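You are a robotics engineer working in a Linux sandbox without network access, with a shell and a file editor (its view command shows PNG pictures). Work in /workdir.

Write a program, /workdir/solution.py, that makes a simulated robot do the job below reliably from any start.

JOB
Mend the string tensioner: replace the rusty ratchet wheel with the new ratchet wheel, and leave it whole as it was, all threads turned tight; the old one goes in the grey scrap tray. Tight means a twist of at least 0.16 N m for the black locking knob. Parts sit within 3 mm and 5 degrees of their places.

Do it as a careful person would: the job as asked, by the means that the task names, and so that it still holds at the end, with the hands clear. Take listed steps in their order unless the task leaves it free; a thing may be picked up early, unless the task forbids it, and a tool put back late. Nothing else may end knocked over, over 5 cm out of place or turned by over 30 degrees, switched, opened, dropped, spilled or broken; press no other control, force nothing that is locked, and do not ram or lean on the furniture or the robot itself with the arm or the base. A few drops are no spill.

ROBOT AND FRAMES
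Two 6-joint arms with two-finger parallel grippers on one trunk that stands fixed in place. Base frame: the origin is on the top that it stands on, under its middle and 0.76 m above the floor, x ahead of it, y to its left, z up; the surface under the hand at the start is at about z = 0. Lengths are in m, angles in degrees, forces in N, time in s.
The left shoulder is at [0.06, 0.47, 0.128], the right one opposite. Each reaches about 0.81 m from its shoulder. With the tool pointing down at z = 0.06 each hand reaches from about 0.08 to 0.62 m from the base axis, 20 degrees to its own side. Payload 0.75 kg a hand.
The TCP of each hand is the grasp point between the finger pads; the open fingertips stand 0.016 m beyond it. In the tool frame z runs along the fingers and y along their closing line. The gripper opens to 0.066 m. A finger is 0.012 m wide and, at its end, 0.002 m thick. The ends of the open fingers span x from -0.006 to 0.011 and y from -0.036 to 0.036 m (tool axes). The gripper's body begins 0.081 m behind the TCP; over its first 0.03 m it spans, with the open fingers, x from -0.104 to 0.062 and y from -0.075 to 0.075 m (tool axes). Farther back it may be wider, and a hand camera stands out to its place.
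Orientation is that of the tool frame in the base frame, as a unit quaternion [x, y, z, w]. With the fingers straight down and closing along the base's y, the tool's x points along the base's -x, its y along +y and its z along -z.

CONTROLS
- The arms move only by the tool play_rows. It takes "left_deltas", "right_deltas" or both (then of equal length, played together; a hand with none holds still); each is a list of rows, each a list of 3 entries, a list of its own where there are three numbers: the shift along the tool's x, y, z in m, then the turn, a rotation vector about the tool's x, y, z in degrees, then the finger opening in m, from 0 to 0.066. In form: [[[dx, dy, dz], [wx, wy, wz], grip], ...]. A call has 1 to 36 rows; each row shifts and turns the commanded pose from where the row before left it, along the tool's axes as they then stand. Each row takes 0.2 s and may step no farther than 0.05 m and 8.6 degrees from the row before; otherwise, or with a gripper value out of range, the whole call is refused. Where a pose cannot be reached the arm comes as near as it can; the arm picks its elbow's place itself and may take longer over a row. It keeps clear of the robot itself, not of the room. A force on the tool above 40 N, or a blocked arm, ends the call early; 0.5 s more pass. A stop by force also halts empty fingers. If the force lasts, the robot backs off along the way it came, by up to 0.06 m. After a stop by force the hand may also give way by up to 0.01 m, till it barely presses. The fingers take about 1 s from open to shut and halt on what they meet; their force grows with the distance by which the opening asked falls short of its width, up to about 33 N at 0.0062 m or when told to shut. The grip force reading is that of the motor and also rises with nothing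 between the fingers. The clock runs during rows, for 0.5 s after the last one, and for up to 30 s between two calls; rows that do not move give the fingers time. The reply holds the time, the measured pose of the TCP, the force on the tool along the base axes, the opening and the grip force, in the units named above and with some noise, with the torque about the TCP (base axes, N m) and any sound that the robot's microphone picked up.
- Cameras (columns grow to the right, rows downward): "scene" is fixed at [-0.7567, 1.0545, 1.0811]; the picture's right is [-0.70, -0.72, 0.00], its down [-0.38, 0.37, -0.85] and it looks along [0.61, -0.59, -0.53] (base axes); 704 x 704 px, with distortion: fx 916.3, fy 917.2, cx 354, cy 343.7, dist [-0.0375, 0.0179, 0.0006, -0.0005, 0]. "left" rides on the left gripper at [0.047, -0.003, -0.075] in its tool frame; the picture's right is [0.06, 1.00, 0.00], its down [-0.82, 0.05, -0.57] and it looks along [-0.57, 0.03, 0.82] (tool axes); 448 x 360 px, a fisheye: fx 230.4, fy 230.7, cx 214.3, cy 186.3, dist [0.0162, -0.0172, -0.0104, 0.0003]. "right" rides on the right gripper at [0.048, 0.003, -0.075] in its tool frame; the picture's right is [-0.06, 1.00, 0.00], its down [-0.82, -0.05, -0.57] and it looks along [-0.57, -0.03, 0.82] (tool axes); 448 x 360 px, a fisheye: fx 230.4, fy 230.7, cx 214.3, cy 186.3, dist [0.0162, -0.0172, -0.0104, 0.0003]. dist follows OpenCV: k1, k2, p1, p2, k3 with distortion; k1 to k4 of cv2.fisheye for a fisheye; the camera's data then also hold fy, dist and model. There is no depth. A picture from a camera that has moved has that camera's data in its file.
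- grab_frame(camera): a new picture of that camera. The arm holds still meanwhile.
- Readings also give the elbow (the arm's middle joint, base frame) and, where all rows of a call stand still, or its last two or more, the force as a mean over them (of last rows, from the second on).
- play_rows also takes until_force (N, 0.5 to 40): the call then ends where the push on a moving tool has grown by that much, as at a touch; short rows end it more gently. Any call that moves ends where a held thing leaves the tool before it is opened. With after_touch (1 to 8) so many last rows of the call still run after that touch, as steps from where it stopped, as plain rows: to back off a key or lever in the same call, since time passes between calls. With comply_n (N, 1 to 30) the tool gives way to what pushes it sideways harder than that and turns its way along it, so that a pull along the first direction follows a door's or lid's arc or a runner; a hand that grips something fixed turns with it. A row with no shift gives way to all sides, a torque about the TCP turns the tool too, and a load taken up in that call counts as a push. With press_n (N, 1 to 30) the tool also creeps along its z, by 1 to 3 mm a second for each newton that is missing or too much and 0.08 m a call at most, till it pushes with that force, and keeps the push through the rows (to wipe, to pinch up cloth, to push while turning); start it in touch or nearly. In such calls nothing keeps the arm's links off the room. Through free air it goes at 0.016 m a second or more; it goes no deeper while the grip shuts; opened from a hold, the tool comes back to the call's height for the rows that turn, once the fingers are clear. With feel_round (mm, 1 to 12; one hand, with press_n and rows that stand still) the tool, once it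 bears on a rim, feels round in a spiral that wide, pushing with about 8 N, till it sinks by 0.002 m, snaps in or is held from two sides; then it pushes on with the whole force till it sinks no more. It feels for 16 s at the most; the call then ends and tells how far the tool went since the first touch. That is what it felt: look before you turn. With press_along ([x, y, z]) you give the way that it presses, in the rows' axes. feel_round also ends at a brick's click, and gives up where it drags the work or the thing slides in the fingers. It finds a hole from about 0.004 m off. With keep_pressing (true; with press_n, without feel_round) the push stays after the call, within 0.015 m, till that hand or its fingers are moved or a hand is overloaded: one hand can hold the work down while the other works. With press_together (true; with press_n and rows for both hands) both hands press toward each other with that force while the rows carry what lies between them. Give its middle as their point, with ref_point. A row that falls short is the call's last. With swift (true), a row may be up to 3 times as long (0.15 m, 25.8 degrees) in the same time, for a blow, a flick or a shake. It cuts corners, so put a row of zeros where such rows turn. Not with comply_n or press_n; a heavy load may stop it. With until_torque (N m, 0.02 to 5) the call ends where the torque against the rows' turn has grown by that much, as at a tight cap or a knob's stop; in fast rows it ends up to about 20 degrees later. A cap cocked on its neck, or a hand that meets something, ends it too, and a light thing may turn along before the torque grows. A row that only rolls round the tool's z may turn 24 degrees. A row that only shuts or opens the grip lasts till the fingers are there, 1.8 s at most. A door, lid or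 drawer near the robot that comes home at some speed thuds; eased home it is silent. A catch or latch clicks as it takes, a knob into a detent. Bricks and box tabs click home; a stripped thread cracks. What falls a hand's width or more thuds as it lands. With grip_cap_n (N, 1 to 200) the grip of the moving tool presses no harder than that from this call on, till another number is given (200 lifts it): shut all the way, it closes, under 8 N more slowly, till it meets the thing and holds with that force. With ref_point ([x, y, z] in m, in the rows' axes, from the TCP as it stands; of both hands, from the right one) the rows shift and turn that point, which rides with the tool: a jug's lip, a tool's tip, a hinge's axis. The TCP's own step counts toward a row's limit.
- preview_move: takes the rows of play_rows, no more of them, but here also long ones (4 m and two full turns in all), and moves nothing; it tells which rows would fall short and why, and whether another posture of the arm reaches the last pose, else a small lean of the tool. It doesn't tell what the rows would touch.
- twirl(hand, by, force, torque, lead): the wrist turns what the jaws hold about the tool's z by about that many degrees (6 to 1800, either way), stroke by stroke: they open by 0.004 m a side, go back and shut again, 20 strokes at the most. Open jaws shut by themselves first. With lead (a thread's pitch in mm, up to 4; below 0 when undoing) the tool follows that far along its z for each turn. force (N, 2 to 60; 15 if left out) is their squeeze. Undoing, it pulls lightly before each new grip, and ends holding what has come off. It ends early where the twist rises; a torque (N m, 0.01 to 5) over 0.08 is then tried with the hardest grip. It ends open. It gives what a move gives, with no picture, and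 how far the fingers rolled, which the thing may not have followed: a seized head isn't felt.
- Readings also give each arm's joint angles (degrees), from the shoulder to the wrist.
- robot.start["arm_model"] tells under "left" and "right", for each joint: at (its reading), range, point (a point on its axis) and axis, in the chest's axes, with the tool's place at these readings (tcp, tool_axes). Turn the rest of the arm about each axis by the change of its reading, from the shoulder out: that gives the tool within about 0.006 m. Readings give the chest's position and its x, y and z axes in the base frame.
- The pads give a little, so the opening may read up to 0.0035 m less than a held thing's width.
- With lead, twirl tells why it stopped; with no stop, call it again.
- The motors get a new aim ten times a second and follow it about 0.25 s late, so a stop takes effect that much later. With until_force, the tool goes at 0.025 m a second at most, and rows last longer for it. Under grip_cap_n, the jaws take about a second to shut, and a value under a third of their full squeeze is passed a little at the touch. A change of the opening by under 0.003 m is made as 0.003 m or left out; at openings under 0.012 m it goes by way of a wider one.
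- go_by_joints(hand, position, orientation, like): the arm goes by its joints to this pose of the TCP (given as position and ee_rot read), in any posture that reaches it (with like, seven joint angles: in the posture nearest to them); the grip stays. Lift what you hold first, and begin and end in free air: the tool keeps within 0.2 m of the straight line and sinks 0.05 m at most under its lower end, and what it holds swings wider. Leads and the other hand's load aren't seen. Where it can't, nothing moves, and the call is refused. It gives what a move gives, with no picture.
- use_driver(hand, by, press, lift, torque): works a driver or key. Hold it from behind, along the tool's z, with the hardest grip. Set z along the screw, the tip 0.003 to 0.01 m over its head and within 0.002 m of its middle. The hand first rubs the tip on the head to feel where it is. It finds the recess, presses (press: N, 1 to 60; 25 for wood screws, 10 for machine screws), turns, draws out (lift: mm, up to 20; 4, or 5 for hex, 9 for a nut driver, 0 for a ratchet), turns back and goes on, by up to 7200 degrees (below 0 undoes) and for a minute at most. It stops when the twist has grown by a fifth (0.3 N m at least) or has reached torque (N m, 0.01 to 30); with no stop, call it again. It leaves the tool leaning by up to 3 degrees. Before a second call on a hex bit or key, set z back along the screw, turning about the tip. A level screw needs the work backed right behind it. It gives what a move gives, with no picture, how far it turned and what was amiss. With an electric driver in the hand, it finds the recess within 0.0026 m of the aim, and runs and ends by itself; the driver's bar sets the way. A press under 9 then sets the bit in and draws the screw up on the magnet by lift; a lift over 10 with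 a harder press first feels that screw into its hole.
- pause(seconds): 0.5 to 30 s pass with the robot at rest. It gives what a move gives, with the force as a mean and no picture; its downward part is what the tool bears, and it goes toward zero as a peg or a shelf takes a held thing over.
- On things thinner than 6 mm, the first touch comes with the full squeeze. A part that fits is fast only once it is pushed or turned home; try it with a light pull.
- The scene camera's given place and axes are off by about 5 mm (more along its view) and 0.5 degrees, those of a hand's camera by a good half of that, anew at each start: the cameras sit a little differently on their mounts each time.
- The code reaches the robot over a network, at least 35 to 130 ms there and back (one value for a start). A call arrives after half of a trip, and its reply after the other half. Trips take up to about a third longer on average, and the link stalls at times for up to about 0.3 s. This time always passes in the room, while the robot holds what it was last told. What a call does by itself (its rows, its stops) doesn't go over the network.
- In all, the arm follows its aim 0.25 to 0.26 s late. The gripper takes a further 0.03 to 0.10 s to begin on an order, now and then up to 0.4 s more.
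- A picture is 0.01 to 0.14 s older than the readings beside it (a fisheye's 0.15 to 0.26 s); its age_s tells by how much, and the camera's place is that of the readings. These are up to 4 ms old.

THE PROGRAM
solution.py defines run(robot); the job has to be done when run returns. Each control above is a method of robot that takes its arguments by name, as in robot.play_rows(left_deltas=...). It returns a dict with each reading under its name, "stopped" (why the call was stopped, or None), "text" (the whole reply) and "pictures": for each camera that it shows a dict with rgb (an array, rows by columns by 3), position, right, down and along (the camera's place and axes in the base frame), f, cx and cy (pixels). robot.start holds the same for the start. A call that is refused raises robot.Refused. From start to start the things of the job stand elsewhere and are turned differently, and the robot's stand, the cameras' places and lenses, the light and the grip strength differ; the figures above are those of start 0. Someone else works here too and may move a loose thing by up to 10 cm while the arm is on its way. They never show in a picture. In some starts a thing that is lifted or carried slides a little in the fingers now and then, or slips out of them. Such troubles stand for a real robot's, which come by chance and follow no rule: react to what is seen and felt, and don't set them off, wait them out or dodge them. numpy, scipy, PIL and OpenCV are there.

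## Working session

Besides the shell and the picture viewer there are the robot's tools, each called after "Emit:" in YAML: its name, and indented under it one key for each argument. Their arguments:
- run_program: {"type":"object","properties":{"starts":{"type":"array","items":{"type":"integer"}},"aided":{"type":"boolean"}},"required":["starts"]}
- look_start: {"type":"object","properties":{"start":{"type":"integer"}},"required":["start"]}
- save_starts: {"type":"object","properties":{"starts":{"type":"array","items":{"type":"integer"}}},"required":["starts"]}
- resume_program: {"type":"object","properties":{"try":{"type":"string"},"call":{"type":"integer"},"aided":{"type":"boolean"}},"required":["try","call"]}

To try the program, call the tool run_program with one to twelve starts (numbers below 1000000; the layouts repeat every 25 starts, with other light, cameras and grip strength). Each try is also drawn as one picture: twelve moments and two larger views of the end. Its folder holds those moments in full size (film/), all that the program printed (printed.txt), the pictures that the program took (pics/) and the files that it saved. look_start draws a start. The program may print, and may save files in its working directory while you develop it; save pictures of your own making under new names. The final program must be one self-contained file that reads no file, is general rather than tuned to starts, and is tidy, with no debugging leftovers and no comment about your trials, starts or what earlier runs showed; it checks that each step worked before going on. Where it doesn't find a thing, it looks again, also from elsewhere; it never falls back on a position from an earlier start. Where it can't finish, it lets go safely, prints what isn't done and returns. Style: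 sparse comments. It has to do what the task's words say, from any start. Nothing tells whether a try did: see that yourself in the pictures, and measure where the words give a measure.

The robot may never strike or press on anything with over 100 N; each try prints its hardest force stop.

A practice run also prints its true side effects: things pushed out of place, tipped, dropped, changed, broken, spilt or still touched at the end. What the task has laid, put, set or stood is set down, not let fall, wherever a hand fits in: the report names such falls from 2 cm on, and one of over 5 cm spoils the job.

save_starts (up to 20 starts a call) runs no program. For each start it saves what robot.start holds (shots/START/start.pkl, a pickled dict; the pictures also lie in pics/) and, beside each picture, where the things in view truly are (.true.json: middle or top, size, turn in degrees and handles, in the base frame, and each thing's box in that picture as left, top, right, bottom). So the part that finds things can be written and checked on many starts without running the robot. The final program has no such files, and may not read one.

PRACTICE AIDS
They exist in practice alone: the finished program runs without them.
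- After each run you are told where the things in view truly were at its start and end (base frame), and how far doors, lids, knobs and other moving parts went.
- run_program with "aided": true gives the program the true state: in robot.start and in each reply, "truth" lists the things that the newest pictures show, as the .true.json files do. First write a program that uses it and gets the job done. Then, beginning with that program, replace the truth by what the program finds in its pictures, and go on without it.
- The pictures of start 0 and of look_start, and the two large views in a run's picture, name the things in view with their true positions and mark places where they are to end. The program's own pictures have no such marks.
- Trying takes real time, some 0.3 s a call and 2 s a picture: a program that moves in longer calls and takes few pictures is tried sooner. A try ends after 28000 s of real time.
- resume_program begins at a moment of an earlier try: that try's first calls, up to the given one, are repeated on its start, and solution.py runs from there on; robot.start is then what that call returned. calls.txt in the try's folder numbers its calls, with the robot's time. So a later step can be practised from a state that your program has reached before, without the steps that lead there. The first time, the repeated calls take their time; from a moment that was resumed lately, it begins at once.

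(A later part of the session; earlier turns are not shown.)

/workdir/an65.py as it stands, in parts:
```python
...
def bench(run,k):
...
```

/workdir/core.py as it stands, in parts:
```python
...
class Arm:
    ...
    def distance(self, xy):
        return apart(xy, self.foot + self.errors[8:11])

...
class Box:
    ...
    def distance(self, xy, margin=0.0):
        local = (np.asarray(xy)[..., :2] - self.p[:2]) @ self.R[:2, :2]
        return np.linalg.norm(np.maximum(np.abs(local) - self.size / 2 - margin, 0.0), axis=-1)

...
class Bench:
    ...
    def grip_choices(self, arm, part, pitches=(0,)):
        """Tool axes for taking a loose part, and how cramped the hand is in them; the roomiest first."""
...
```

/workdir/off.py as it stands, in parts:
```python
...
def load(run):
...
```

```bash
cd /workdir && cat src/b_view.py src/c_edges.py src/d_calibrate.py
```

```text
class Grid:
    """A level raster: columns run along x, rows along y."""

    def __init__(self, low, high, cell):
        self.low, self.cell = np.array(low, float), cell
        self.x, self.y = np.meshgrid(np.arange(low[0], high[0], cell, dtype=np.float32),
                                     np.arange(low[1], high[1], cell, dtype=np.float32))

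    def points(self, z):
        return np.dstack([self.x, self.y, np.full_like(self.x, z)])

    def place(self, cells):
        return self.low + self.cell * np.asarray(cells, float)

    def coarser(self, times):
        return Grid(self.low, self.place(np.subtract(self.x.shape[::-1], 0.5)), times * self.cell)

    def cells(self, xy):
        return (np.asarray(xy)[..., :2] - self.low) / self.cell


TABLE = Grid((-0.05, -0.6), (0.6, 0.55), 0.001)


class View:
    """A hand camera's picture with its true pose."""

    def __init__(self, picture, arm):
        self.arm, self.width = arm, arm.width
        self.rgb = np.asarray(picture["rgb"], np.float32)
        self.gray = cv2.cvtColor(self.rgb, cv2.COLOR_RGB2GRAY)
        self.tone = np.sqrt(self.rgb * (100 / max(np.median(self.gray), 10)) + 8)
        self.soft = cv2.GaussianBlur(self.tone, (0, 0), 0.6)
        self.f = np.array([picture["f"], picture["fy"]], np.float32)
        self.c = np.array([picture["cx"], picture["cy"]], np.float32)
        self.k = [float(k) for k in picture["dist"]]
        R, t = given_pose(picture)
        tool = R @ arm.eye_R.T
        self.q = arm.ik(t - tool @ arm.eye_t, tool, arm.q)
        self.place(arm.errors)
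        self.free = self.clear_of_fingers()

    def pose(self, errors):
        p, R = self.arm.true_pose(self.q, errors)
        return R @ rot(errors[11:14]) @ self.arm.eye_R, p + R @ (self.arm.eye_t + errors[14:]), p, R

    def place(self, errors):
        self.R, self.t, self.tool_p, self.tool_R = self.pose(errors)

    def bent(self, angle):
        a2, k = angle * angle, self.k
        return 1 + a2 * (k[0] + a2 * (k[1] + a2 * (k[2] + a2 * k[3])))

    def project(self, points):
        points = np.asarray(points)
        c = (points - self.t.astype(points.dtype)) @ self.R.astype(points.dtype)
        r = np.hypot(c[..., 0], c[..., 1]) + 1e-9
        angle = np.arctan2(r, c[..., 2])
        pixels = c[..., :2] * (angle * self.bent(angle) / r)[..., None] * self.f + self.c
        return np.where((angle < 1.25)[..., None], pixels, -99)

    def rays(self, pixels):
        a = (np.asarray(pixels, float) - self.c) / self.f
        d = np.linalg.norm(a, axis=-1) + 1e-12
        angle = d.copy()
        for _ in range(8):
            angle = d / self.bent(angle)
        return np.concatenate([a * (np.sin(angle) / d)[..., None], np.cos(angle)[..., None]], -1) @ self.R.T

    def on_level(self, pixels, z):
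        rays = self.rays(pixels)
        return self.t + rays * ((z - self.t[2]) / rays[..., 2:])

    def sample(self, image, points, how=cv2.INTER_LINEAR):
        u = self.project(points).astype(np.float32)
        return cv2.remap(image, u[..., 0], u[..., 1], how)

    def clear_of_fingers(self):
        free = np.zeros(self.gray.shape, np.uint8)
        cv2.circle(free, tuple(int(c) for c in self.c), 245, 1, -1)
        half = self.width / 2
        for side in (-1, 1):
            finger = np.array([[x, side * (half + y), z] for x, y, z in (
                (0.012, -0.002, 0.019), (0.012, 0.006, 0.019), (-0.008, -0.002, 0.019), (-0.008, 0.006, 0.019),
                (0.014, -0.002, -0.04), (0.014, 0.03, -0.03), (0.014, 0.045, -0.05), (-0.03, -0.002, -0.07),
                (0.005, -0.002, -0.07), (-0.01, 0.05, -0.07))])
            pixels = self.project(self.tool_p + finger @ self.tool_R.T)
            corner = [[free.shape[1] * (side > 0), y] for y in (170, free.shape[0])]
            hull = cv2.convexHull(np.vstack([pixels[pixels[:, 0] != -99], corner]).astype(np.int32))
            cv2.fillConvexPoly(free, hull, 0)
        return free

    def without(self, points):
        """The same view, with what lies behind these points left out."""
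        view, pixels = copy.copy(self), self.project(points)
        view.free = cv2.fillConvexPoly(self.free.copy(), cv2.convexHull(pixels.astype(np.int32)), 0)
        return view

    def flatten(self):
        """Lays the picture on the table, with even contrast."""
        points = TABLE.points(0.0)
        near = np.hypot(TABLE.x - self.t[0], TABLE.y - self.t[1]) < 1.5 * self.t[2]
        seen = ((self.sample(self.free, points, cv2.INTER_NEAREST) > 0) & near).astype(np.float32)
        gray = cv2.GaussianBlur(self.sample(self.gray, points), (0, 0), 0.8)
        weight = cv2.blur(seen, (25, 25)) + 1e-3
        gray = (gray - cv2.blur(gray * seen, (25, 25)) / weight) * seen
        gray /= np.sqrt(np.abs(cv2.blur(gray * gray, (25, 25))) / weight + 25)
        self.flat = np.clip(128 + 50 * gray, 0, 255).astype(np.uint8)
        self.flat_seen = cv2.erode(seen.astype(np.uint8), np.ones((17, 17), np.uint8))


class Outline:
    """Points on a thing's edges, in its own axes, with the way each edge runs (anticlockwise round the thing).

    side 1 marks lower edges, seen where the wall faces the camera, -1 upper edges, which stand
    out where it faces away, 0 edges seen all round. rough is how far the true edge strays.
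    """

    def __init__(self, points, ways, side=0, rough=0.0):
        self.points, self.ways = np.array(points), np.array(ways)
        self.normals = np.cross(self.ways, UP)
        self.side, self.rough = side + np.zeros(len(points)), rough + np.zeros(len(points))
        self.visible = len(points) - np.abs(self.side).sum() / 2

    def __add__(self, other):
        return Outline(*(np.concatenate([getattr(self, name), getattr(other, name)])
                         for name in ("points", "ways", "side", "rough")))


def ring(radius, z=0.0, side=0, rough=0.0):
    a = np.linspace(0, 2 * np.pi, int(24 + 2400 * radius), endpoint=False)
    return Outline(np.c_[radius * np.cos(a), radius * np.sin(a), z + 0 * a], np.c_[-np.sin(a), np.cos(a), 0 * a],
                   side, rough)


def line(a, b, side=0, gap=0.003):
    a, b = np.array(a), np.array(b)
    n = int(np.linalg.norm(b - a) / gap) + 1
    return Outline(np.linspace(a, b, n + 2)[1:-1], [unit(b - a)] * n, side)


def rectangle(length, width, side=0, corner=0.0):
    x, y = length / 2, width / 2
    edges = [line([s * x, s * (corner - y), 0], [s * x, s * (y - corner), 0], side)
             + line([s * (x - corner), s * y, 0], [s * (corner - x), s * y, 0], side) for s in (1, -1)]
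    return edges[0] + edges[1]


def oval(length, width, fullness=2.2):
    circle = unit(ring(0.06).points)
    points = circle / np.linalg.norm(circle, fullness, axis=1, keepdims=True) * [length / 2, width / 2, 0]
    return Outline(points, unit(np.roll(points, -1, 0) - np.roll(points, 1, 0)))


def saw(radii, z, teeth, yaw):
    """A ratchet's teeth, whose steep flanks run anticlockwise from the first radius to the second."""
    corners = [at(radius * toward(yaw + 2 * np.pi * k / teeth + angle), z)
               for k in range(teeth) for radius, angle in zip(radii, (0.0, 0.02))]
    flanks = [line(a, b, gap=0.0014) for a, b in zip(corners, corners[1:] + corners[:1])]
    return sum(flanks[1:], flanks[0])


def level_edges(view, grid, z):
    """Edge directions (as doubled angles) of a picture laid on the level z, and where it shows that level."""
    points = grid.points(z)
    seen = view.sample(view.free, points, cv2.INTER_NEAREST) > 0
    seen &= np.hypot(grid.x - view.t[0], grid.y - view.t[1]) < 1.7 * (view.t[2] - z)
    seen = cv2.erode(seen.astype(np.uint8), np.ones((3, 3), np.uint8)).astype(np.float32)
    image = cv2.GaussianBlur(view.sample(view.tone, points), (0, 0), 0.7)
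    gx, gy = (cv2.Sobel(image, cv2.CV_32F, 1 - k, k, scale=0.125) for k in (0, 1))
    power = (gx * gx + gy * gy).sum(2)
    scale = seen / (power + cv2.blur(power, (5, 5)) + 0.02) * 1.6
    return (gx * gx - gy * gy).sum(2) * scale, 2 * (gx * gy).sum(2) * scale, seen


def outline_votes(edges, grid, outline, yaw=0.0):
    """For each cell as the outline's middle: the share of it that edges bear out, and the share in sight."""
    points, normals = (a @ rot(UP * yaw).T for a in (outline.points, outline.normals))
    cells = points[:, :2] / grid.cell
    half = int(np.abs(cells).max()) + 2
    low = np.floor(cells).astype(int)
    weights = (normals[:, 0] ** 2 - normals[:, 1] ** 2, 2 * normals[:, 0] * normals[:, 1], np.ones(len(cells)))
    maps = []
    for image, weight in zip(edges, weights):
        kernel = np.zeros((2 * half + 1, 2 * half + 1), np.float32)
        for corner in ((0, 0), (0, 1), (1, 0), (1, 1)):
            share = np.prod(1 - np.abs(low + corner - cells), axis=1)
            np.add.at(kernel, (half + low[:, 1] + corner[1], half + low[:, 0] + corner[0]), weight * share)
        maps.append(cv2.filter2D(image, -1, kernel / len(cells), borderType=cv2.BORDER_CONSTANT))
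    return maps[0] + maps[1], maps[2]


def peaks(score, grid, count=5, spacing=0.015):
    score, found = score.copy(), []
    for _ in range(count):
        row, column = np.unravel_index(np.argmax(score), score.shape)
        found.append((grid.place([column, row]), float(score[row, column])))
        cv2.circle(score, (int(column), int(row)), int(spacing / grid.cell), -1e9, -1)
    return found


def edges_across(view, outline, p, R, reach):
    """Edges that cross the outline's normals within reach pixels.

    Gives, for each point in sight: how a change of pose moves it, its roughness in pixels, and
    the places and strengths of the edges along its normal.
    """
    points, normals = p + outline.points @ R.T, outline.normals @ R.T
    facing = (unit(view.t - points) * normals).sum(1)
    keep = (facing * outline.side >= 0) & (view.sample(view.free, points[None], cv2.INTER_NEAREST)[0] > 0)
    if keep.sum() < 4:
        return None
    points = points[keep]
    u = view.project(points)
    slopes = np.stack([view.project(points + 1e-5 * axis) - u for axis in R.T], 2) / 1e-5
    along = unit(np.einsum("nij,nj->ni", slopes, outline.ways[keep]))
    across = along[:, ::-1] * [1, -1]
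    shift = np.einsum("ni,nij->nj", across, slopes)
    steps = np.arange(-reach - 1.5, reach + 1.6, 0.5)
    lanes = []
    for lane in (-1.2, 0.0, 1.2):
        pixels = (u[:, None] + across[:, None] * steps[:, None] + lane * along[:, None]).astype(np.float32)
        lanes.append(cv2.remap(view.soft, pixels[..., 0], pixels[..., 1], cv2.INTER_LINEAR,
                               borderMode=cv2.BORDER_REPLICATE))
    profile = sum(lanes) / 3
    rise = np.linalg.norm(profile[:, 4:] - profile[:, :-4], axis=2) / 2
    sideways = np.linalg.norm(lanes[2] - lanes[0], axis=2)[:, 3:-3] / 2.4
    before, top, after = rise[:, :-2], rise[:, 1:-1], rise[:, 2:]
    places = steps[3:-3] + 0.25 * np.clip((after - before) / (2 * top - before - after + 1e-9), -1, 1)
    strengths = (top > before) * (top >= after) * top ** 2 / (top ** 2 + 4 * sideways ** 2 + 0.25 ** 2)
    rough = outline.rough[keep] * np.abs((shift * outline.normals[keep]).sum(1))
    return np.c_[shift, np.cross(outline.points[keep], shift)], rough, places, strengths ** 2, np.flatnonzero(keep)


def fit_outline(views, outline, p, R, spread, reach=6):
    """Moves a pose till its outline lies on edges; spread is how freely, along and about its own axes.

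    Gives the pose, the share of the outline in sight that edges bear out, and the share in sight.
    """
    spread, moved = np.array(spread, float), np.zeros(6)
    for reach, blurs in ((reach, (reach / 2, reach / 3, reach / 4)), (4, (1.5, 1.2, 1.0)), (3, (0.8, 0.6, 0.6))):
        found = [e for e in (edges_across(view, outline, p, R, reach) for view in views) if e]
        if not found:
            return p, R, 0.0, 0.0
        J, rough, places, strengths, _ = (np.concatenate(a) for a in zip(*found))
        J, step = J * spread, np.zeros(6)
        for blur in np.repeat(blurs, 3):
            width = np.hypot(blur, rough)
            pull = strengths * np.exp(-0.5 * ((places - (J @ step)[:, None]) / width[:, None]) ** 2)
            mass = pull.sum(1) + 1e-9
            weight = mass / (mass + 0.15) / width ** 2 / 4
            aim = (pull * places).sum(1) / mass
            step = np.linalg.solve(J.T @ (J * weight[:, None]) + np.eye(6), J.T @ (weight * aim) - moved)
        moved += step
        p, R = p + R @ (step * spread)[:3], R @ rot((step * spread)[3:])
    return p, R, float(np.sqrt(pull.max(1)).mean()), len(J) / len(views) / outline.visible


def shared_rays(a, b, levels):
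    """Rays, in camera axes, to spots of the cloth that two views both show."""
    both = a.flat_seen & b.flat_seen
    if both.sum() < 3000:
        return None
    here = cv2.goodFeaturesToTrack(a.flat, 200, 0.15, 8, mask=both, blockSize=9)
    if here is None:
        return None
    there, found, unlike = cv2.calcOpticalFlowPyrLK(a.flat, b.flat, here, None, winSize=(17, 17), maxLevel=levels)
    good = (found[:, 0] > 0) & (unlike[:, 0] < 14)
    if good.sum() < 20:
        return None
    here, there = here[good, 0], there[good, 0]
    _, flat = cv2.findHomography(here, there, cv2.RANSAC, 1.0)
    if flat is None or flat.sum() < 20:
        return None
    return [unit(np.c_[TABLE.place(c[flat[:, 0] > 0]), np.zeros(flat.sum())] - v.t) @ v.R
            for c, v in ((here, a), (there, b))]


def table_misses(pose_a, rays_a, pose_b, rays_b):
    """How far apart matched rays meet the table, as an angle."""
    spots, reach = [], []
    for (R, t), rays in ((pose_a, rays_a), (pose_b, rays_b)):
        rays = rays @ R.T
        reach.append(-t[2] / rays[:, 2:])
        spots.append(t[:2] + rays[:, :2] * reach[-1])
    return ((spots[0] - spots[1]) / np.hypot(*reach)).ravel()


def fingertips_seen(views):
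    """Where the fingertips lie in the camera's axes, from views that were all taken with open fingers."""
    view = copy.copy(views[0])
    view.soft = np.median([other.soft for other in views], 0).astype(np.float32)
    view.free = np.ones_like(view.free)
    half = np.mean([other.width for other in views]) / 2 + 0.0002
    fingers = [line([0.0071, s * half, 0.016], [-0.001, s * half, 0.016], gap=0.0007)
               + line([-0.0023, s * half, 0.014], [-0.0088, s * half, -0.024], gap=0.0015)
               + line([0.0086, s * (half + 0.002), 0.0136], [0.0134, s * (half + 0.0164), -0.014], gap=0.0012)
               for s in (-1, 1)]
    shifts = [[x, y, 0.0] for x in (-0.003, 0.003) for y in (-0.003, 0.003)]
    fits = [fit_outline([view], fingers[0] + fingers[1], view.tool_p + view.tool_R @ shift, view.tool_R,
                        [0.004] * 3 + [0] * 3, reach=12) for shift in shifts]
    p, R, borne, _ = max(fits, key=lambda fit: fit[2])
    return (p + R @ TIPS - view.t) @ view.R if borne > 0.6 else None


def calibrate(arm, views):
    """Finds the arm's errors with which all views agree on the cloth and show the fingers where they are."""
    spread = np.r_[np.radians([0.6, 0.6, 3, 3, 3, 0.5, 0.5, 1e-3]), 1e-6, 1e-6, 0.002, np.radians([0.3] * 3), [0.003] * 3]
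    tips = fingertips_seen(views)
    for levels in (3, 2, 0):
        for view in views:
            view.flatten()
        pairs = [(i, j, shared_rays(views[i], views[j], levels)) for i in range(len(views)) for j in range(i)]
        pairs = [pair for pair in pairs if pair[2]]
        if len(pairs) < len(views) - 1:
            return False

        def misses(x):
            poses = [view.pose(x * spread) for view in views]
            e = np.concatenate([table_misses(poses[i][:2], a, poses[j][:2], b) for i, j, (a, b) in pairs]) / 0.002
            R, t, tool_p, tool_R = poses[0]
            off = [] if tips is None else ((tool_p + tool_R @ TIPS - t) @ R - tips) / 0.00005
            return np.r_[e / (1 + e * e) ** 0.25, off, 4 * x]

        fit = least_squares(misses, arm.errors / spread, max_nfev=25)
        arm.errors = fit.x * spread
        for view in views:
            view.place(arm.errors)
    arm.read(arm.reply)
    arm.fit = (len(pairs), np.median(np.abs(fit.fun)), tips is not None)  #DEV
    return np.median(np.abs(fit.fun)) < 0.8


def bare_cloth(views):
    """Where views from different places agree on the table's level, so that nothing stands there."""
    def mean(image):
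        return cv2.blur(image, (21, 21))

    for view in views:
        view.flatten()
    flats = [cv2.GaussianBlur(view.flat.astype(np.float32) - 128, (0, 0), 1.0) for view in views]
    flats = [flat / np.sqrt(mean(flat * flat) + 30) for flat in flats]
    bare = np.zeros(TABLE.x.shape, np.uint8)
    for i, a in enumerate(views):
        for j, b in enumerate(views[:i]):
            if apart(a.t, b.t) > 0.06:
                bare |= (mean(flats[i] * flats[j]) > 0.55) & a.flat_seen & b.flat_seen
    return bare
```

```bash
cd /workdir && cat src/e_things.py; cat src/tj.py src/tf.py src/z_dev.py; cat brief.sh
```

```text
CHROMA = np.array([[1, -1, 0], [1, 1, -2]], np.float32).T / np.sqrt([2, 6], dtype=np.float32)
GREY = (-0.02, -0.1)
GLARE = 245
BORE = ring(0.0052)
LEANINGS = [rot(at(0.65 * toward(yaw), 0.0)) for yaw in np.radians(np.arange(0, 360, 60))]
SPINDLE_TIP = 0.121
BODY, SWING = 0.07, 0.135  # how far behind the TCP the gripper's body begins, and how wide it swings


class Part:
    """A round part. Its pose (p, R) is that of the middle of its top face, or of its underside if it is upended."""

    def __init__(self, name, seat, height, radius, depth, face, colour, outlines, shades=(0.4, 5.0), fade=0.6):
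        self.name, self.seat, self.height, self.radius = name, seat, height, radius
        self.face, self.colour, self.shades = face, np.array(colour, np.float32), shades
        self.fade = fade  # the least share of its colour that it shows; below 0 where it mirrors the warm cloth
        # Where its top lies in the hand. The knob, which has no hole, sits on the wrist's axis.
        self.grip = TIPS * [face[0] > 0, 0, 1] - UP * depth
        self.outlines, self.details = outlines, [[outline] for outline in outlines]
        self.p, self.R, self.lost, self.upended = None, LEVEL, False, False
        self.held_p, self.held_R = self.grip, DOWN

    def tool_at(self, R):
        """Where the TCP holds the part by its rim, with the tool in these axes."""
        return self.p - 0.007 * self.R[:, 2] - R @ (self.grip + UP * 0.007)

    @property
    def under_wrist(self):
        """The place over which the wrist has to be to take the part, which may lie tilted."""
        return self.p + 0.25 * (self.R[:, 2] - UP)

    def hull(self, p, R, margin=0.0):
        rim = ring(self.radius + margin).points[::4]
        return p + np.vstack([rim, rim - UP * self.height]) @ R.T

    def likeness(self, rgb, washed=1.0):
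        """How well colours match the part's, however bright, and washed out to this share."""
        chroma = np.log(rgb + 12) @ CHROMA
        share = np.clip(chroma @ self.colour / (self.colour @ self.colour), washed * self.fade, 1.3)
        return np.exp(-0.5 * ((chroma - share[..., None] * self.colour) ** 2).sum(-1) / 0.12 ** 2)

    def face_colours(self, view, p, R):
        points = np.stack([p + ring(0.01).points * r / 0.01 @ R.T for r in np.linspace(*self.face, 4)])
        seen = view.sample(view.free, points, cv2.INTER_NEAREST) > 0
        return view.sample(view.rgb, points)[seen] if seen.mean() > 0.4 else None

    def face_match(self, view, p, R):
        rgb = self.face_colours(view, p, R)
        if rgb is None:
            return 0.0
        with_sheen = self.likeness(rgb, np.interp(rgb.min(1), [90, 180], [1.0, 0.25]))
        return float(np.maximum(with_sheen, 0.5 * (rgb.max(1) > GLARE)).mean())

    def shade_match(self, view, p, R):
        """Whether the face is about as light as the part's, beside the rest of the picture."""
        rgb = self.face_colours(view, p, R)
        shade = 1.0 if rgb is None else (np.median(rgb.mean(1)) + 1) / (np.median(view.gray) + 1)
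        return min(1.0, shade / self.shades[0], self.shades[1] / shade)

    def fit(self, views, p, R, spread, reach=8):
        """The nearby pose that the views bear out best, and how well, from 0 to 1."""
        p, R, borne, seen = fit_outline(views, self.outlines[self.upended], p, R, spread, reach)
        in_shadow = R[2, 2] < 0.3
        colour = 1.0 if in_shadow else max(self.face_match(view, p, R) for view in views)
        return p, R, borne * min(1.0, colour / 0.5, seen / 0.5)

    def fit_details(self, views, p, R, spread):
        fits = [fit_outline(views, outline, p, R, spread, 4) for outline in self.details[self.upended]]
        return max(fits, key=lambda fit: fit[2])[:3]

    def turned_over(self):
        part = copy.copy(self)
        part.upended = not self.upended
        return part

    def fit_loose(self, views, starts, reach=8, either_way=True):
        """The best pose near any of some poses, its score, and whether the part is upended in it."""
        found = []
        for part in [self, self.turned_over()][:len(self.outlines) if either_way else 1]:
            p, R, score = max((part.fit(views, p, R, [0.004] * 3 + [0.15, 0.15, 0], reach) for p, R in starts),
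                              key=lambda fit: fit[2])
            borne = part.fit_details(views, p, R, [0.001] * 3 + [0, 0, 0.04])[2]
            evidence = borne * np.sqrt(part.details[part.upended][0].visible)
            found.append((evidence, p, R, min(score, 1.3 * borne), part.upended))
        return max(found, key=lambda fit: fit[0])[1:]

    def candidates(self, view, count=5):
        """Places that look like the part's face."""
        z = self.height + 0.006
        grid = Grid(view.t[:2] - 1.3 * (view.t[2] - z), view.t[:2] + 1.3 * (view.t[2] - z), 0.0015)
        points = grid.points(z)
        seen = (view.sample(view.free, points, cv2.INTER_NEAREST) > 0).astype(np.float32)
        rgb = cv2.GaussianBlur(view.sample(view.rgb, points), (0, 0), 0.7)
        light = np.log(rgb.mean(2) + 12)
        slope = np.hypot(*np.gradient(light))
        even = (self.likeness(rgb) / (1 + (slope / 0.08) ** 2)).astype(np.float32)
        distance = np.hypot(*np.mgrid[-25:26, -25:26]) * grid.cell

        def mean(image, inner, outer):
            kernel = ((distance >= inner) & (distance <= outer)).astype(np.float32)
            return cv2.filter2D(image * seen, -1, kernel / kernel.sum(), borderType=cv2.BORDER_CONSTANT)

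        score = mean(even, *self.face) - 0.5 * mean(even, self.radius + 0.003, self.radius + 0.009)
        if self.face[0]:
            score *= 0.6 + np.clip(mean(light, 0.007, 0.011) - mean(light, 0.0, 0.005), 0.0, 0.8)
        score *= mean(seen, 0.0, 0.012) > 0.95
        return [at(xy, z) for xy, value in peaks(score, grid, count) if value > 0.1]

    def seek(self, view, leanings=()):
        """Poses, with their scores, in which the part may be lying somewhere in a view."""
        found, lies = [], [(z, LEVEL) for z in (0.0, 0.01, 0.02)] + [(z, R) for z in (0.012, 0.035) for R in leanings]
        for place in self.candidates(view):
            facing = unit(view.t - place)
            starts = [(view.on_level(view.project(place), self.height + z), R) for z, R in lies if facing @ R[:, 2] > 0.45]
            p, R, score, _ = self.fit_loose([view], starts, either_way=len(leanings) > 0)
            if p[2] > self.height - 0.012 and facing @ R[:, 2] > 0.45:
                found.append((p, R, score * self.shade_match(view, p, R)))
        return sorted(found, key=lambda fit: -fit[2])


class Ratchet(Part):
    """A wheel that is found by its blurred rim, and then placed more exactly by its single teeth."""

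    def __init__(self, name, colour, fade):
        hub, yaws = BORE + ring(0.0134), np.radians(np.arange(0, 18, 3))
        super().__init__(name, 0.03, 0.015, 0.026, 0.0125, (0.007, 0.021), colour,
                         [hub + ring(0.0246, -0.0043, rough=0.001), BORE + ring(0.0248, rough=0.001)], fade=fade)
        self.details = [[hub + saw((0.0266, 0.0236), -0.0038, 20, yaw) for yaw in yaws],
                        [BORE + saw((0.0236, 0.0266), 0.0, 20, yaw) for yaw in yaws]]

    def fit(self, views, p, R, spread, reach=8):
        p, R, score = super().fit(views, p, R, spread, reach)
        if score > 0.3:
            p, R, _ = self.fit_details(views, p, R, spread[:5] + [0.04])
        return p, R, score


def make_parts():
    stepped = BORE + ring(0.0193) + ring(0.0239, -0.0048) + ring(0.0236, -0.014, 1)
    plain = BORE + ring(0.0237, 0.0, -1) + ring(0.0238, -0.01, 1)
    return (
        Ratchet("rusty ratchet wheel", (0.23, 0.2), 0.6),
        Ratchet("new ratchet wheel", (-0.07, -0.12), -0.6),
        Part("brass drum half", 0.045, 0.014, 0.024, 0.0125, (0.007, 0.017), (0.19, 0.78), [stepped, plain]),
        Part("blue drum half", 0.059, 0.014, 0.024, 0.0115, (0.007, 0.021), (-0.4, -0.8), [plain, stepped]),
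        Part("white nylon collar", 0.073, 0.016, 0.013, 0.0125, (0.0068, 0.0112), GREY,
             [BORE + ring(0.0128, 0.0, -1) + ring(0.0129, -0.016, 1)], shades=(1.8, 20.0)),
        Part("red hand wheel", 0.089, 0.018, 0.0255, 0.014, (0.007, 0.022), (0.67, 0.32),
             [BORE + ring(0.0254, 0.0, -1) + ring(0.0256, -0.0126, 1)]),
        Part("black locking knob", 0.108, 0.025, 0.0167, 0.0135, (0.0, 0.014), GREY,
             [ring(0.0165, 0.0, -1) + ring(0.0159, 0.0, 1) + ring(0.0161, -0.0176, 1)], shades=(0.01, 0.8)))


class Box:
    """A flat thing on the table, known by its upper edge: a rectangle, or an oval if it has no corners."""

    def __init__(self, name, length, width, height, side=0, corner=None):
        self.name, self.size, self.height = name, np.array([length, width]), height
        self.outline = rectangle(length, width, side, corner) if corner else oval(length, width)
        self.edge = rectangle(length, width) if corner else self.outline
        self.p, self.R, self.lost = None, LEVEL, False

    @property
    def yaw(self):
        return np.arctan2(self.R[1, 0], self.R[0, 0])

    @property
    def rim(self):
        return self.p + self.edge.points @ self.R.T

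    def fit(self, views, p, R, reach=6):
        p, R, borne, seen = fit_outline(views, self.outline, p, R, [0.003, 0.003, 0, 0, 0, 0.04], reach)
        return p, R, borne * min(1.0, seen * len(views) / 0.4)

    def distance(self, xy, margin=0.0):
        local = (np.asarray(xy)[..., :2] - self.p[:2]) @ self.R[:2, :2]
        return np.linalg.norm(np.maximum(np.abs(local) - self.size / 2 - margin, 0.0), axis=-1)

    def seek(self, views, around, span):
        """Poses within span of a place, with their scores, the best first."""
        grid = Grid(around[:2] - span - self.size[0], around[:2] + span + self.size[0], 0.002)
        edges = [sum(maps) for maps in zip(*(level_edges(view, grid, self.height) for view in views))]
        near = np.hypot(grid.x - around[0], grid.y - around[1]) < span
        guesses = []
        for yaw in np.radians(np.arange(0, 180, 3)):
            votes, seen = outline_votes(edges, grid, self.edge, yaw)
            guesses += [(score, tuple(xy), yaw) for xy, score in peaks(near * votes / (seen + 0.5), grid, 2, 0.03)]
        distinct = []
        for _, xy, yaw in sorted(guesses, reverse=True):
            if len(distinct) < 8 and all(apart(xy, a) > 0.012 or abs(wrap(yaw - b, np.pi)) > 0.15 for a, b in distinct):
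                distinct.append((xy, yaw))
        return sorted((self.fit(views, at(xy, self.height), rot(UP * yaw)) for xy, yaw in distinct),
                      key=lambda fit: -fit[2])


def find_racket(views):
    """Points on the rim of the racket's head and along its shaft, if it is in sight."""
    head = Box("racket's head", 0.25, 0.198, 0.012)
    head.p, head.R, score = head.seek(views, np.array([0.4, 0.3]), 0.22)[0]
    if score < 0.5:
        return []
    sides = line([0.135, -0.0033, 0], [0.33, -0.0033, 0]) + line([0.33, 0.0033, 0], [0.135, 0.0033, 0])
    p, R, _, _ = max((fit_outline(views, sides, head.p, head.R @ rot(UP * turn), [0, 0.002, 0.003, 0, 0, 0.04], 10)
                      for turn in (0.0, np.pi)), key=lambda fit: fit[2])
    return [head.rim, p + sides.points @ R.T]


class Leaflet:
    """The tall card that leans back behind the tensioner. Its pose is that of its foot's middle, x pointing back."""

    HALF, HEIGHT, LEAN, MARGIN = 0.21, 0.265, 0.5, 0.015

    def __init__(self, bare, views):
        p, R = self.guess(bare, views)
        end, slope = np.array([0.0, self.HALF, 0.0]), np.array([self.LEAN, 0.0, 1.0])
        edges = [line(a, b, gap=0.01) for a, b in
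                 ((-end, end), (end, end + self.HEIGHT * slope), (-end + self.HEIGHT * slope, -end))]
        self.p, self.R, _, _ = max((fit_outline(views, edges[0] + edges[1] + edges[2], p + R @ [0, y, 0], R,
                                                [0.02, 0.02, 0, 0, 0, 0.07], reach=16)
                                    for y in np.linspace(-0.045, 0.045, 7)), key=lambda fit: fit[2])
        self.points = self.p + np.array([z * slope + k * (1 + self.MARGIN / self.HALF) * end
                                         for z in np.arange(0.0, self.HEIGHT, 0.01)
                                         for k in np.linspace(-1, 1, 31)]) @ self.R.T

    def guess(self, bare, views):
        """A rough pose, from the cloth that the card hides."""
        cloth = np.float32(2.0 * bare - (sum(view.flat_seen for view in views) > 1))[::5, ::5]
        grid = TABLE.coarser(5)
        window, guesses = Grid((-0.26, -0.26), (0.261, 0.261), grid.cell).points(0.0), []
        for yaw in np.radians(np.arange(-40, 41, 2)):
            back, along, _ = np.moveaxis(window @ rot(UP * yaw), 2, 0)
            card = (np.abs(along) < self.HALF) & (back > 0.03) & (back < 0.13)
            rim = (np.abs(along) < self.HALF + 0.04) & (back > -0.015) & (back < 0.13) & ~card
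            scores = cv2.filter2D(cloth, -1, rim / rim.sum() - card / card.sum(), borderType=cv2.BORDER_CONSTANT)
            guesses += [(score, tuple(xy), yaw) for xy, score in peaks(scores, grid, 1)]
        _, xy, yaw = max(guesses)
        return at(xy, 0.0), rot(UP * yaw)

    def headroom(self, xy):
        """How high the TCP has to be at a place for the hand to turn all round clear of the card."""
        back, along = np.moveaxis((np.asarray(xy)[..., :2] - self.p[:2]) @ self.R[:2, :2], -1, 0)
        aside = np.clip(np.abs(along) - self.HALF - self.MARGIN, 0.0, SWING)
        height = np.minimum((back + np.sqrt(SWING ** 2 - aside ** 2)) / self.LEAN, self.HEIGHT)
        return np.minimum(height - BODY, 8 * (SWING - aside))

NOTES = []
RESUME = None
NULL = False
PROBE = True
LIMIT = 5
def test(robot):
    if RESUME: S = pickle.load(open(RESUME, 'rb')); robot.start = S['start']
    job = Job(robot); robot.job = job
    def note(*a):
        line = '%3d %5.0f ' % (robot.n, robot.t) + ' '.join(str(x) for x in a); NOTES.append(line)
        open('notes.txt', 'a').write(line + '\n')
    def mm(v): return '[' + ' '.join('%.1f' % (x * 1000) for x in v) + ']'
    def deg(v): return '[' + ' '.join('%.1f' % np.degrees(x) for x in v) + ']'
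    def tr(part):
        x = robot.truth.get(part.name)
        return '' if not x else 'T%s t%s' % (mm(x['centre']), x['tilt'])
    last = {}
    fit = Part.fit
    def spy_fit(s, *a, **k):
        r = fit(s, *a, **k); last['q'] = max(r[2], last.get('q', 0) if last.get('n') == robot.n else 0); last['n'] = robot.n; return r
    Part.fit = spy_fit
    def after(cls, name, say):
        f = getattr(cls, name)
        def g(*a, **k):
            try: r = f(*a, **k)
            except Trouble as e:
                if last.get('e') is not e: note('!!', name, str(e), 'q %.2f' % last.get('q', 0))
                last['e'] = e; raise
            t = say(r, *a)
            if t: note(name, t)
            return r
        setattr(cls, name, g)
    after(Job, 'survey', lambda r, j, arm, *a: '%s %s %s yaw %.1f base %s q %.2f %s' % (arm.side, arm.fit, mm(r[1]), np.degrees(r[2]), mm(j.base.p), last['q'], deg(arm.errors[:5])))
    after(Job, 'find_things', lambda r, j: 'tray %s new %s %s board %s racket %s' % (mm(j.tray.p), mm(j.new.p), tr(j.new), j.board.p is not None and mm(j.board.p), len(j.clutter)))
    after(Job, 'refit', lambda r, j, part, *a: '%s %s tilt %s moved %.1f q %.2f %s' % (part.name[:9], mm(part.p), deg(part.R[:2, 2]), r * 1000, last['q'], tr(part)))
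    after(Job, 'in_hand', lambda r, j, arm: '%s %s held %s tilt %s w %.1f F %s q %.2f %s' % (arm.holds.name[:9], mm(arm.holds.p), mm(arm.holds.held_p - arm.holds.grip), deg(arm.holds.held_R[:2, 2]), arm.width * 1000, np.round(arm.force), last['q'], tr(arm.holds)))
    after(Job, 'lower', lambda r, j, arm, p, R: '%s off %s F %s' % (r, mm(arm.p - p), np.round(arm.force)))
    after(Arm, 'aim', lambda r, arm, p, R: 'off %s' % mm(arm.p - p))
    after(Arm, 'send', lambda r, arm, *a: r and '%s %s F %s' % (r[8:18] + r[32:60], mm(arm.p), np.round(arm.force)))
    after(Arm, 'roll', lambda r, arm, a: a * (-1 if job.new.p is not None and job.on_spindle(job.new) else 1) > 0 and '%s F %s Tz %s q6 %.0f' % (mm(arm.p), np.round(arm.force), arm.reply[arm.side + '_ft_torque'][2], np.degrees(arm.q[5])))
    def dump(k):
        pickle.dump(dict(k=k, errors={a.side: a.errors for a in job.arms}, trim={a.side: a.trim for a in job.arms}, start=robot.start, spindle=job.spindle, bare=job.bare, leaflet=job.leaflet.__dict__,
            active=job.active and job.active.side, clutter=job.clutter, things=[(x.p, x.R) for x in job.parts + (job.base, job.tray, job.board)]), open('state_%03d.pkl' % robot.n, 'wb'))
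    def stepped(r, j, step, part):
        k = j.steps().index((step, part)) + 1; dump(k)
        if k == 6 and NULL: j.confirm(copy.copy(j.new), j.seat(j.new), LEVEL)
        return '===== %d %s %s' % (k, part.name, tr(part))
    after(Job, 'persist', stepped)
    srch = Job.search
    def limited(j, part):
        last['s'] = last.get('s', 0) + 1
        if last['s'] > LIMIT: raise Trouble('dev limit')
        return srch(j, part)
    Job.search = limited
    after(Job, 'find_things', lambda r, j: dump(0))
    after(Job, 'search', lambda r, j, part: '%s %s %s' % (part.name, mm(part.p), tr(part)))
    after(Job, 'confirm', lambda r, j, part, p, R: '%s %s %s q %.2f %s%s' % (part.name[:9], mm(p), r, last['q'], tr(part), ' UPENDED' * part.upended))
    after(Job, 'locate', lambda r, j, box, *a: '%s %s %s' % (box.name, mm(box.p), tr(box)))
    after(Job, 'reach_round', lambda r, j, arm, part, *a: '%s %s pitch %.0f' % (arm.side, mm(part.held_p - part.grip), np.degrees(part.held_R[0, 2])))
    after(Arm, 'sync', lambda r, arm, *a: '')
    after(Job, 'recover', lambda r, j: 'ok')
    after(Job, 'check_hold', lambda r, j, arm: '')
    after(Job, 'move', lambda r, j, *a: '')
    for nm in ('turn_over', 'close_in', 'enter', 'mount', 'screw_on', 'unscrew', 'check_base', 'grip_axes', 'bring'): after(Job, nm, lambda *a: '')
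    tw = robot.twirl
    def twirl(**k):
        r = tw(**k); note('twirl', r['stopped'], r['text'].split('chest axes')[1][55:].strip().replace('\n', ' ')); return r
    robot.twirl = twirl
    if 'faults' in globals(): faults(job, robot, note, mm)
    try:
        if RESUME:
            robot.n = int(RESUME[-7:-4]); now = robot.pause(seconds=0.5)
            for a in job.arms: a.errors, a.trim = S['errors'][a.side], S['trim'][a.side]; a.read(now); a.sync()
            job.spindle, job.bare, job.active = S['spindle'], S['bare'], S['active'] and getattr(job, S['active'])
            job.leaflet = Leaflet.__new__(Leaflet); job.leaflet.__dict__ = S['leaflet']
            job.clutter = S.get('clutter', [])
            for x, (p, R) in zip(job.parts + (job.base, job.tray, job.board), S['things']): x.p, x.R = p, R
            if 'experiment' in globals(): return experiment(job, robot, note, mm, tr)
            for step, part in job.steps()[S['k']:]: job.persist(step, part)
            job.retire(job.active)
        else: job.run()
        print('done')
        if PROBE:
            pickle.dump({n: x for n, x in robot.truth.items()}, open('truth_done.pkl', 'wb'))
            arm = job.nearest_arm(job.spindle); knob = job.knob
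            job.reach_round(arm, knob, arm.upright(job.spindle, 0.0))
            def yaw():
                arm.look(); return robot.truth['black locking knob']['yaw']
            y0 = yaw(); out = []
            for t in (0.17, 0.21, 0.25, 0.30):
                arm.set_grip(0.0, grip_cap_n=200)
                st = arm.roll(arm.turn + np.radians(25), pace=1.5, until_torque=t) or ''
                arm.set_grip(0.046); arm.roll(0.0)
                out.append('%.2f:%s:%s' % (t, 'T' if 'torque' in st else '-', round(yaw() - y0, 1)))
            note('PROBE', *out)
            arm.set_grip(OPEN); job.rise(arm); job.retire(arm)
    finally:
        robot.grab_frame(camera='scene')
        pickle.dump({n: x for n, x in robot.truth.items()}, open('truth.pkl', 'wb'))

PROBE = False
LIMIT = 14
def faults(job, robot, note, mm):
    rng = np.random.default_rng(int(abs(robot.start['left_position'][0]) * 1e5) + 7)
    st = dict(left=None, done=set())
    take = Job.take
    def take2(j, arm, part):
        key = (part.name, j.on_spindle(part))
        st['left'] = None
        if part.name.split()[0] in ('rusty', 'new', 'brass', 'blue') and key not in st['done'] and rng.random() < 0.7:
            st['done'].add(key); st['left'] = rng.uniform(0.09, 0.22) if key[1] else rng.uniform(0.03, 0.25)
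        return take(j, arm, part)
    Job.take = take2
    play = robot.play_rows
    def play_rows(**k):
        arm = job.active
        if not (arm and arm.holds and st['left'] is not None) or 'until_force' in k: return play(**k)
        key = arm.side + '_deltas'; rows = k[key]
        for i, row in enumerate(rows):
            st['left'] -= np.linalg.norm(row[0])
            if st['left'] < 0:
                st['left'] = None; still = [0, 0, 0]
                r = play(**{key: rows[:i] + [[x[0], x[1], 0.058] for x in rows[i:i + 3]] + [[still, still, 0.058]] * 2})
                r = dict(play(**{key: [[still, still, 0.0]] * 2})); r['stopped'] = 'xxxxxxxxINJECTED  '
                return r
        return play(**k)
    robot.play_rows = play_rows


import pickle, time, traceback
np.set_printoptions(precision=2, suppress=True, linewidth=200)
class Spy:
    def __init__(s, robot):
        s._r = robot; s.log = []; s.start = robot.start; s.Refused = robot.Refused; s.n = 0; s.t = 0; s.truth = {}
        s.note(robot.start)
    def note(s, r):
        for x in r.get('truth', []) or []: s.truth[x['name']] = x
    def __getattr__(s, name):
        f = getattr(s._r, name)
        def g(**k):
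            try: r = f(**k)
            except s.Refused as e:
                open('notes.txt', 'a').write('!! REFUSED %s %s\n' % (name, str(e)[:150])); raise
            s.n += 1; s.t = r.get('time', s.t)
            s.log.append((name, k, r)); s.note(r)
            return r
        return g
def run(robot):
    spy = Spy(robot)
    try:
        test(spy)
    except Exception:
        t = traceback.format_exc(); open("trace.txt", "w").write(t); print(t.splitlines()[-1], [l.split()[-1] for l in t.splitlines() if "File" in l and l.split()[-1] != "g"])
    finally:
        pickle.dump((robot.start, spy.log), open('log.pkl', 'wb'))
#!/bin/bash
for d in /workdir/runs/$1*; do echo "## $(basename $d)"; grep -E '!!|search|locate|twirl|PROBE|lower False' $d/notes.txt | cut -c1-${2:-170} | head -${3:-9}; tail -1 $d/notes.txt | cut -c1-130; done
```

```bash
cd /workdir && cat calls.py ed.py wl.py an65.py; ls runs | tail -30; df -h . | tail -1
```

```text
import sys,glob,pickle,numpy as np
np.set_printoptions(precision=1,suppress=True,linewidth=200)
d=glob.glob('runs/'+sys.argv[1])[0];st,log=pickle.load(open(d+'/log.pkl','rb'))
h=sys.argv[4] if len(sys.argv)>4 else 'right'
for n in range(int(sys.argv[2]),min(int(sys.argv[3]),len(log))+1):
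    name,k,r=log[n-1]
    if name=='grab_frame': print(n,'pic');continue
    rows=k.get('right_deltas',k.get('left_deltas',[]))
    print(n,name[:5],len(rows),'dz %.1f'%(sum(x[0][2] for x in rows)*1000),{a:b for a,b in k.items() if 'deltas' not in a and a not in('position','orientation')} or '','t',r['time'],np.array(r[h+'_position'])*1000,np.array(r[h+'_wrist_force']),'w %.1f'%(r[h+'_gripper_width']*1000),(r['stopped'] or '')[:60])
def sub(f,a,b,n=1):
    f='/workdir/src/'+f
    s=open(f).read(); assert s.count(a)==n,(f,a,s.count(a)); open(f,'w').write(s.replace(a,b))
from off import *
def wake(v):
    v=copy.copy(v);v.rgb=v.rgb.astype(np.float32);v.gray=cv2.cvtColor(v.rgb,cv2.COLOR_RGB2GRAY)
    v.tone=np.sqrt(v.rgb*(100/max(np.median(v.gray),10))+8);v.soft=cv2.GaussianBlur(v.tone,(0,0),0.6);return v
def crop(v,p,R,outline,s=4,h=70):
    u=v.project(p);x0,y0=int(u[0])-h,max(int(u[1])-h,0)
    im=cv2.resize(np.ascontiguousarray(v.rgb[y0:y0+2*h,max(x0,0):x0+2*h]).astype(np.uint8),None,fx=s,fy=s,interpolation=cv2.INTER_CUBIC);x0=max(x0,0)
    if outline is not None:
        pts=p+outline.points@R.T;f=(unit(v.t-pts)*(outline.normals@R.T)).sum(1)
        for q in v.project(pts[f*outline.side>=0]): cv2.circle(im,(int((q[0]-x0+.5)*s),int((q[1]-y0+.5)*s)),1,(0,255,0),-1)
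    return im
from off import *
import sys
def bench(run,k):
    f=[pickle.load(open(x,'rb')) for x in sorted(glob.glob(f'runs/{run}/state_*.pkl'))]
    S=[s for s in f if s['k']==k][0];b=Bench()
    arms={h:Arm(Fake(S['start']),h) for h in ('left','right')}
    for h in arms: arms[h].errors=S['errors'][h]
    b.spindle,b.bare,b.clutter=S['spindle'],S['bare'],S['clutter']
    b.leaflet=Leaflet.__new__(Leaflet);b.leaflet.__dict__=S['leaflet']
    for x,(p,R) in zip(b.parts+(b.base,b.tray,b.board),S['things']): x.p,x.R=p,R
    return b,arms
if __name__=='__main__':
  for run,k,i,p,t in (('037_start1007',7,2,(196.2,-40.1,34.3),(0,0)),('037_start1006',5,0,(135.6,-103.3,45.7),(-22.3,11.1)),('037_start1008',7,2,(228.9,-300.3,23.5),(14.5,9.8))):
    b,arms=bench(run,k);part=b.parts[i];part.p=np.array(p)/1000;n=np.radians(t);part.R=turn_onto(UP,np.r_[n,np.sqrt(1-n@n)])
    print(run,(part.p[:2]-b.spindle)*1000);arm=arms['right']
    for pitches in ((0,),(0,-15,15,-30,30)):
        for R,c in b.grip_choices(arm,part,pitches)[:4]:
            lean,turn=arm.lean_and_turn(part.p,R)
            g=np.array([hand_gap(cl,part.tool_at(R),R,part.radius-.002) for cl in b.obstacles(part)])
            print('  cost %.2f'%c,'back',-R[:2,2],'turn %.0f'%np.degrees(turn),{j:round(x*1000) for j,x in enumerate(g) if x<.012},len(g))
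        print()
029_start88
030_start1000
030_start1001
030_start1002
030_start1003
030_start1013
030_start1015
031_start88
032_start37
033_start37
034_start1000
034_start1001
034_start1002
034_start1003
034_start1004
034_start1007
034_start1013
034_start1015
035_start86
036_start1001
037_start1005
037_start1006
037_start1007
037_start1008
037_start1009
037_start1010
037_start1011
037_start1012
037_start1014
037_start1016
/dev/vda        252G   19G   63G  23% /
```

```bash
cd /workdir && cat > an66.py <<'EOF'
import sys,glob,pickle,numpy as np
for d in sorted(glob.glob('runs/028_*'))[:12]:
    st,log=pickle.load(open(d+'/log.pkl','rb'))
    out=[]
    for name,k,r in log:
        if name=='play_rows' and k.get('grip_cap_n')==30:
            h='right' if 'right_deltas' in k else 'left'
            if len(k[h+'_deltas'])==3: out.append(round(r[h+'_gripper_width']*1000,1))
    print(d,out)
    del log
EOF
python3 an66.py; cat > an67.py <<'EOF'
from an65 import *
for d in sorted(glob.glob('runs/02[678]_*')):
    run=d[5:]
    try:
        b,arms=bench(run,6); out=[]
    except Exception as e: continue
    for i in (1,2,3,4,5,6):
        part=b.parts[i]; arm=min(arms.values(),key=lambda a:a.distance(part.p))
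        out.append('%.2f'%b.grip_choices(arm,part)[0][1])
    print(run,*out)
EOF
python3 an67.py; cat off.py
```

```text
runs/028_start26 [32.5, 50.7, 24.7, 47.1, 47.3, 51.5, 51.5, 47.3, 47.1, 24.7, 50.7, 32.2]
runs/028_start37 [32.8, 50.8, 24.8, 47.2, 47.2, 51.2, 50.0, 50.8, 47.2, 47.2, 24.8, 50.8, 32.8]
runs/028_start41 [32.9, 50.8, 24.8, 46.9, 47.4, 51.4, 51.3, 51.0, 47.4, 46.6, 24.8, 50.8, 32.9]
runs/028_start44 [32.8, 50.8, 24.8, 47.0, 47.4, 47.4, 51.4, 51.2, 47.2, 46.4, 24.8, 50.8, 32.4]
runs/028_start53 [32.5, 50.8, 24.8, 47.0, 47.5, 51.4, 50.6, 47.5, 46.8, 24.8, 50.8, 33.0]
runs/028_start54 [32.8, 50.8, 24.8, 47.0, 47.4, 51.4, 49.9, 47.4, 46.4, 24.2, 50.8, 32.4]
runs/028_start65 [31.8, 51.1, 24.8, 47.0, 47.4, 51.4, 51.1, 47.4, 47.0, 24.8, 51.1, 32.9]
runs/028_start72 [32.7, 50.7, 24.9, 46.9, 47.3, 51.5, 51.3, 50.5, 47.3, 46.9, 24.9, 50.7, 32.9]
runs/028_start88 [32.1, 50.7, 24.9, 47.1, 47.4, 51.3, 51.0, 51.0]
runs/028_start89 [32.5, 50.8, 24.8, 47.1, 47.5, 51.3, 49.9, 51.3, 47.1, 46.5, 24.6, 50.8, 32.6]
runs/028_start90 [32.0, 51.0, 25.0, 47.1, 47.6, 47.3, 51.5, 51.0, 47.3, 46.8, 24.4, 51.0, 32.5]
runs/028_start95 [32.6, 50.8, 24.8, 47.0, 47.4, 51.4, 51.4, 47.4, 47.0, 24.8, 50.8, 32.4]
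import pickle,glob,numpy as np,cv2,time
from core import *
np.set_printoptions(precision=2,suppress=True,linewidth=200)
class Fake:
    def __init__(s,st): s.start=st
def load(run):
    d=(glob.glob(f'/workdir/runs/{run}')+glob.glob(f'/workdir/runs/{run}*'))[0]
    st,log=pickle.load(open(d+'/log.pkl','rb'))
    arms={h:Arm(Fake(st),h) for h in ('left','right')}
    V=[];truth={}
    for n,(name,k,r) in enumerate(log):
        for x in r.get('truth',[]) or []: truth[x['name']]=x
        if 'time' in r:
            for a in arms.values(): a.read(r)
        if name=='grab_frame' and k['camera']!='scene':
            v=View(r['pictures'][k['camera']],arms[k['camera']]);v.n=n+1;v.truth=dict(truth);V.append(v)
    return arms,V,st,log
def save(ims,out='/workdir/v/a.png',cols=None):
    ims=[np.clip(i,0,255).astype(np.uint8) for i in ims]
    ims=[i if i.ndim==3 else np.dstack([i]*3) for i in ims]
    cols=cols or len(ims);h=max(i.shape[0] for i in ims);w=max(i.shape[1] for i in ims)
    W=np.zeros((h*((len(ims)+cols-1)//cols),w*cols,3),np.uint8)
    for k,i in enumerate(ims): W[k//cols*h:k//cols*h+i.shape[0],k%cols*w:k%cols*w+i.shape[1]]=i
    cv2.imwrite(out,W[...,::-1])

def views_of(run):
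    """All views of a job run with the run's own calibration (from state pickle or recomputed)."""
    arms,V,st,log=load(run)
    d=(glob.glob(f'/workdir/runs/{run}')+glob.glob(f'/workdir/runs/{run}*'))[0]
    f=sorted(glob.glob(d+'/state_*.pkl'))
    if f:
        S=pickle.load(open(f[0],'rb'))
        for h in arms: arms[h].errors=S['errors'][h]
    else:
        for h in arms: calibrate(arms[h],[v for v in V if v.arm is arms[h]][:9])
    for v in V: v.place(v.arm.errors)
    # offset from the true frame to each arm's frame, by the knob
    knob=make_parts()[-1];off={}
    for h in arms:
        vs=[v for v in V if v.arm is arms[h]][7:9];c=np.array(vs[-1].truth['black locking knob']['centre'])
        best=max((knob.fit(vs,at(c[:2]+[dx,dy],.133),LEVEL,[.003,.003,.001,0,0,0]) for dx in(-.01,0,.01) for dy in (-.01,0,.01)),key=lambda f:f[2])
        off[h]=at(best[0]-c,0)
    for v in V: v.off=off[v.arm.side]
    return arms,V,st,log

def survey_of(run):
    d=glob.glob(f'/workdir/runs/{run}')[0]
    f=sorted(glob.glob(d+'/state_*.pkl'))
    S=pickle.load(open(f[0],'rb')); n0=int(f[0][-7:-4])
    st,log=pickle.load(open(d+'/log.pkl','rb')); log=log[:n0]
    arms={h:Arm(Fake(st),h) for h in ('left','right')}
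    for h in arms: arms[h].errors=S['errors'][h]
    V=[];T={}
    for name,k,r in log:
        for x in r.get('truth',[]) or []: T[x['name']]=x
        if 'time' in r:
            for a in arms.values(): a.read(r)
        if name=='grab_frame' and k['camera']!='scene': V.append(View(r['pictures'][k['camera']],arms[k['camera']]))
    return S,V[:18],T
```

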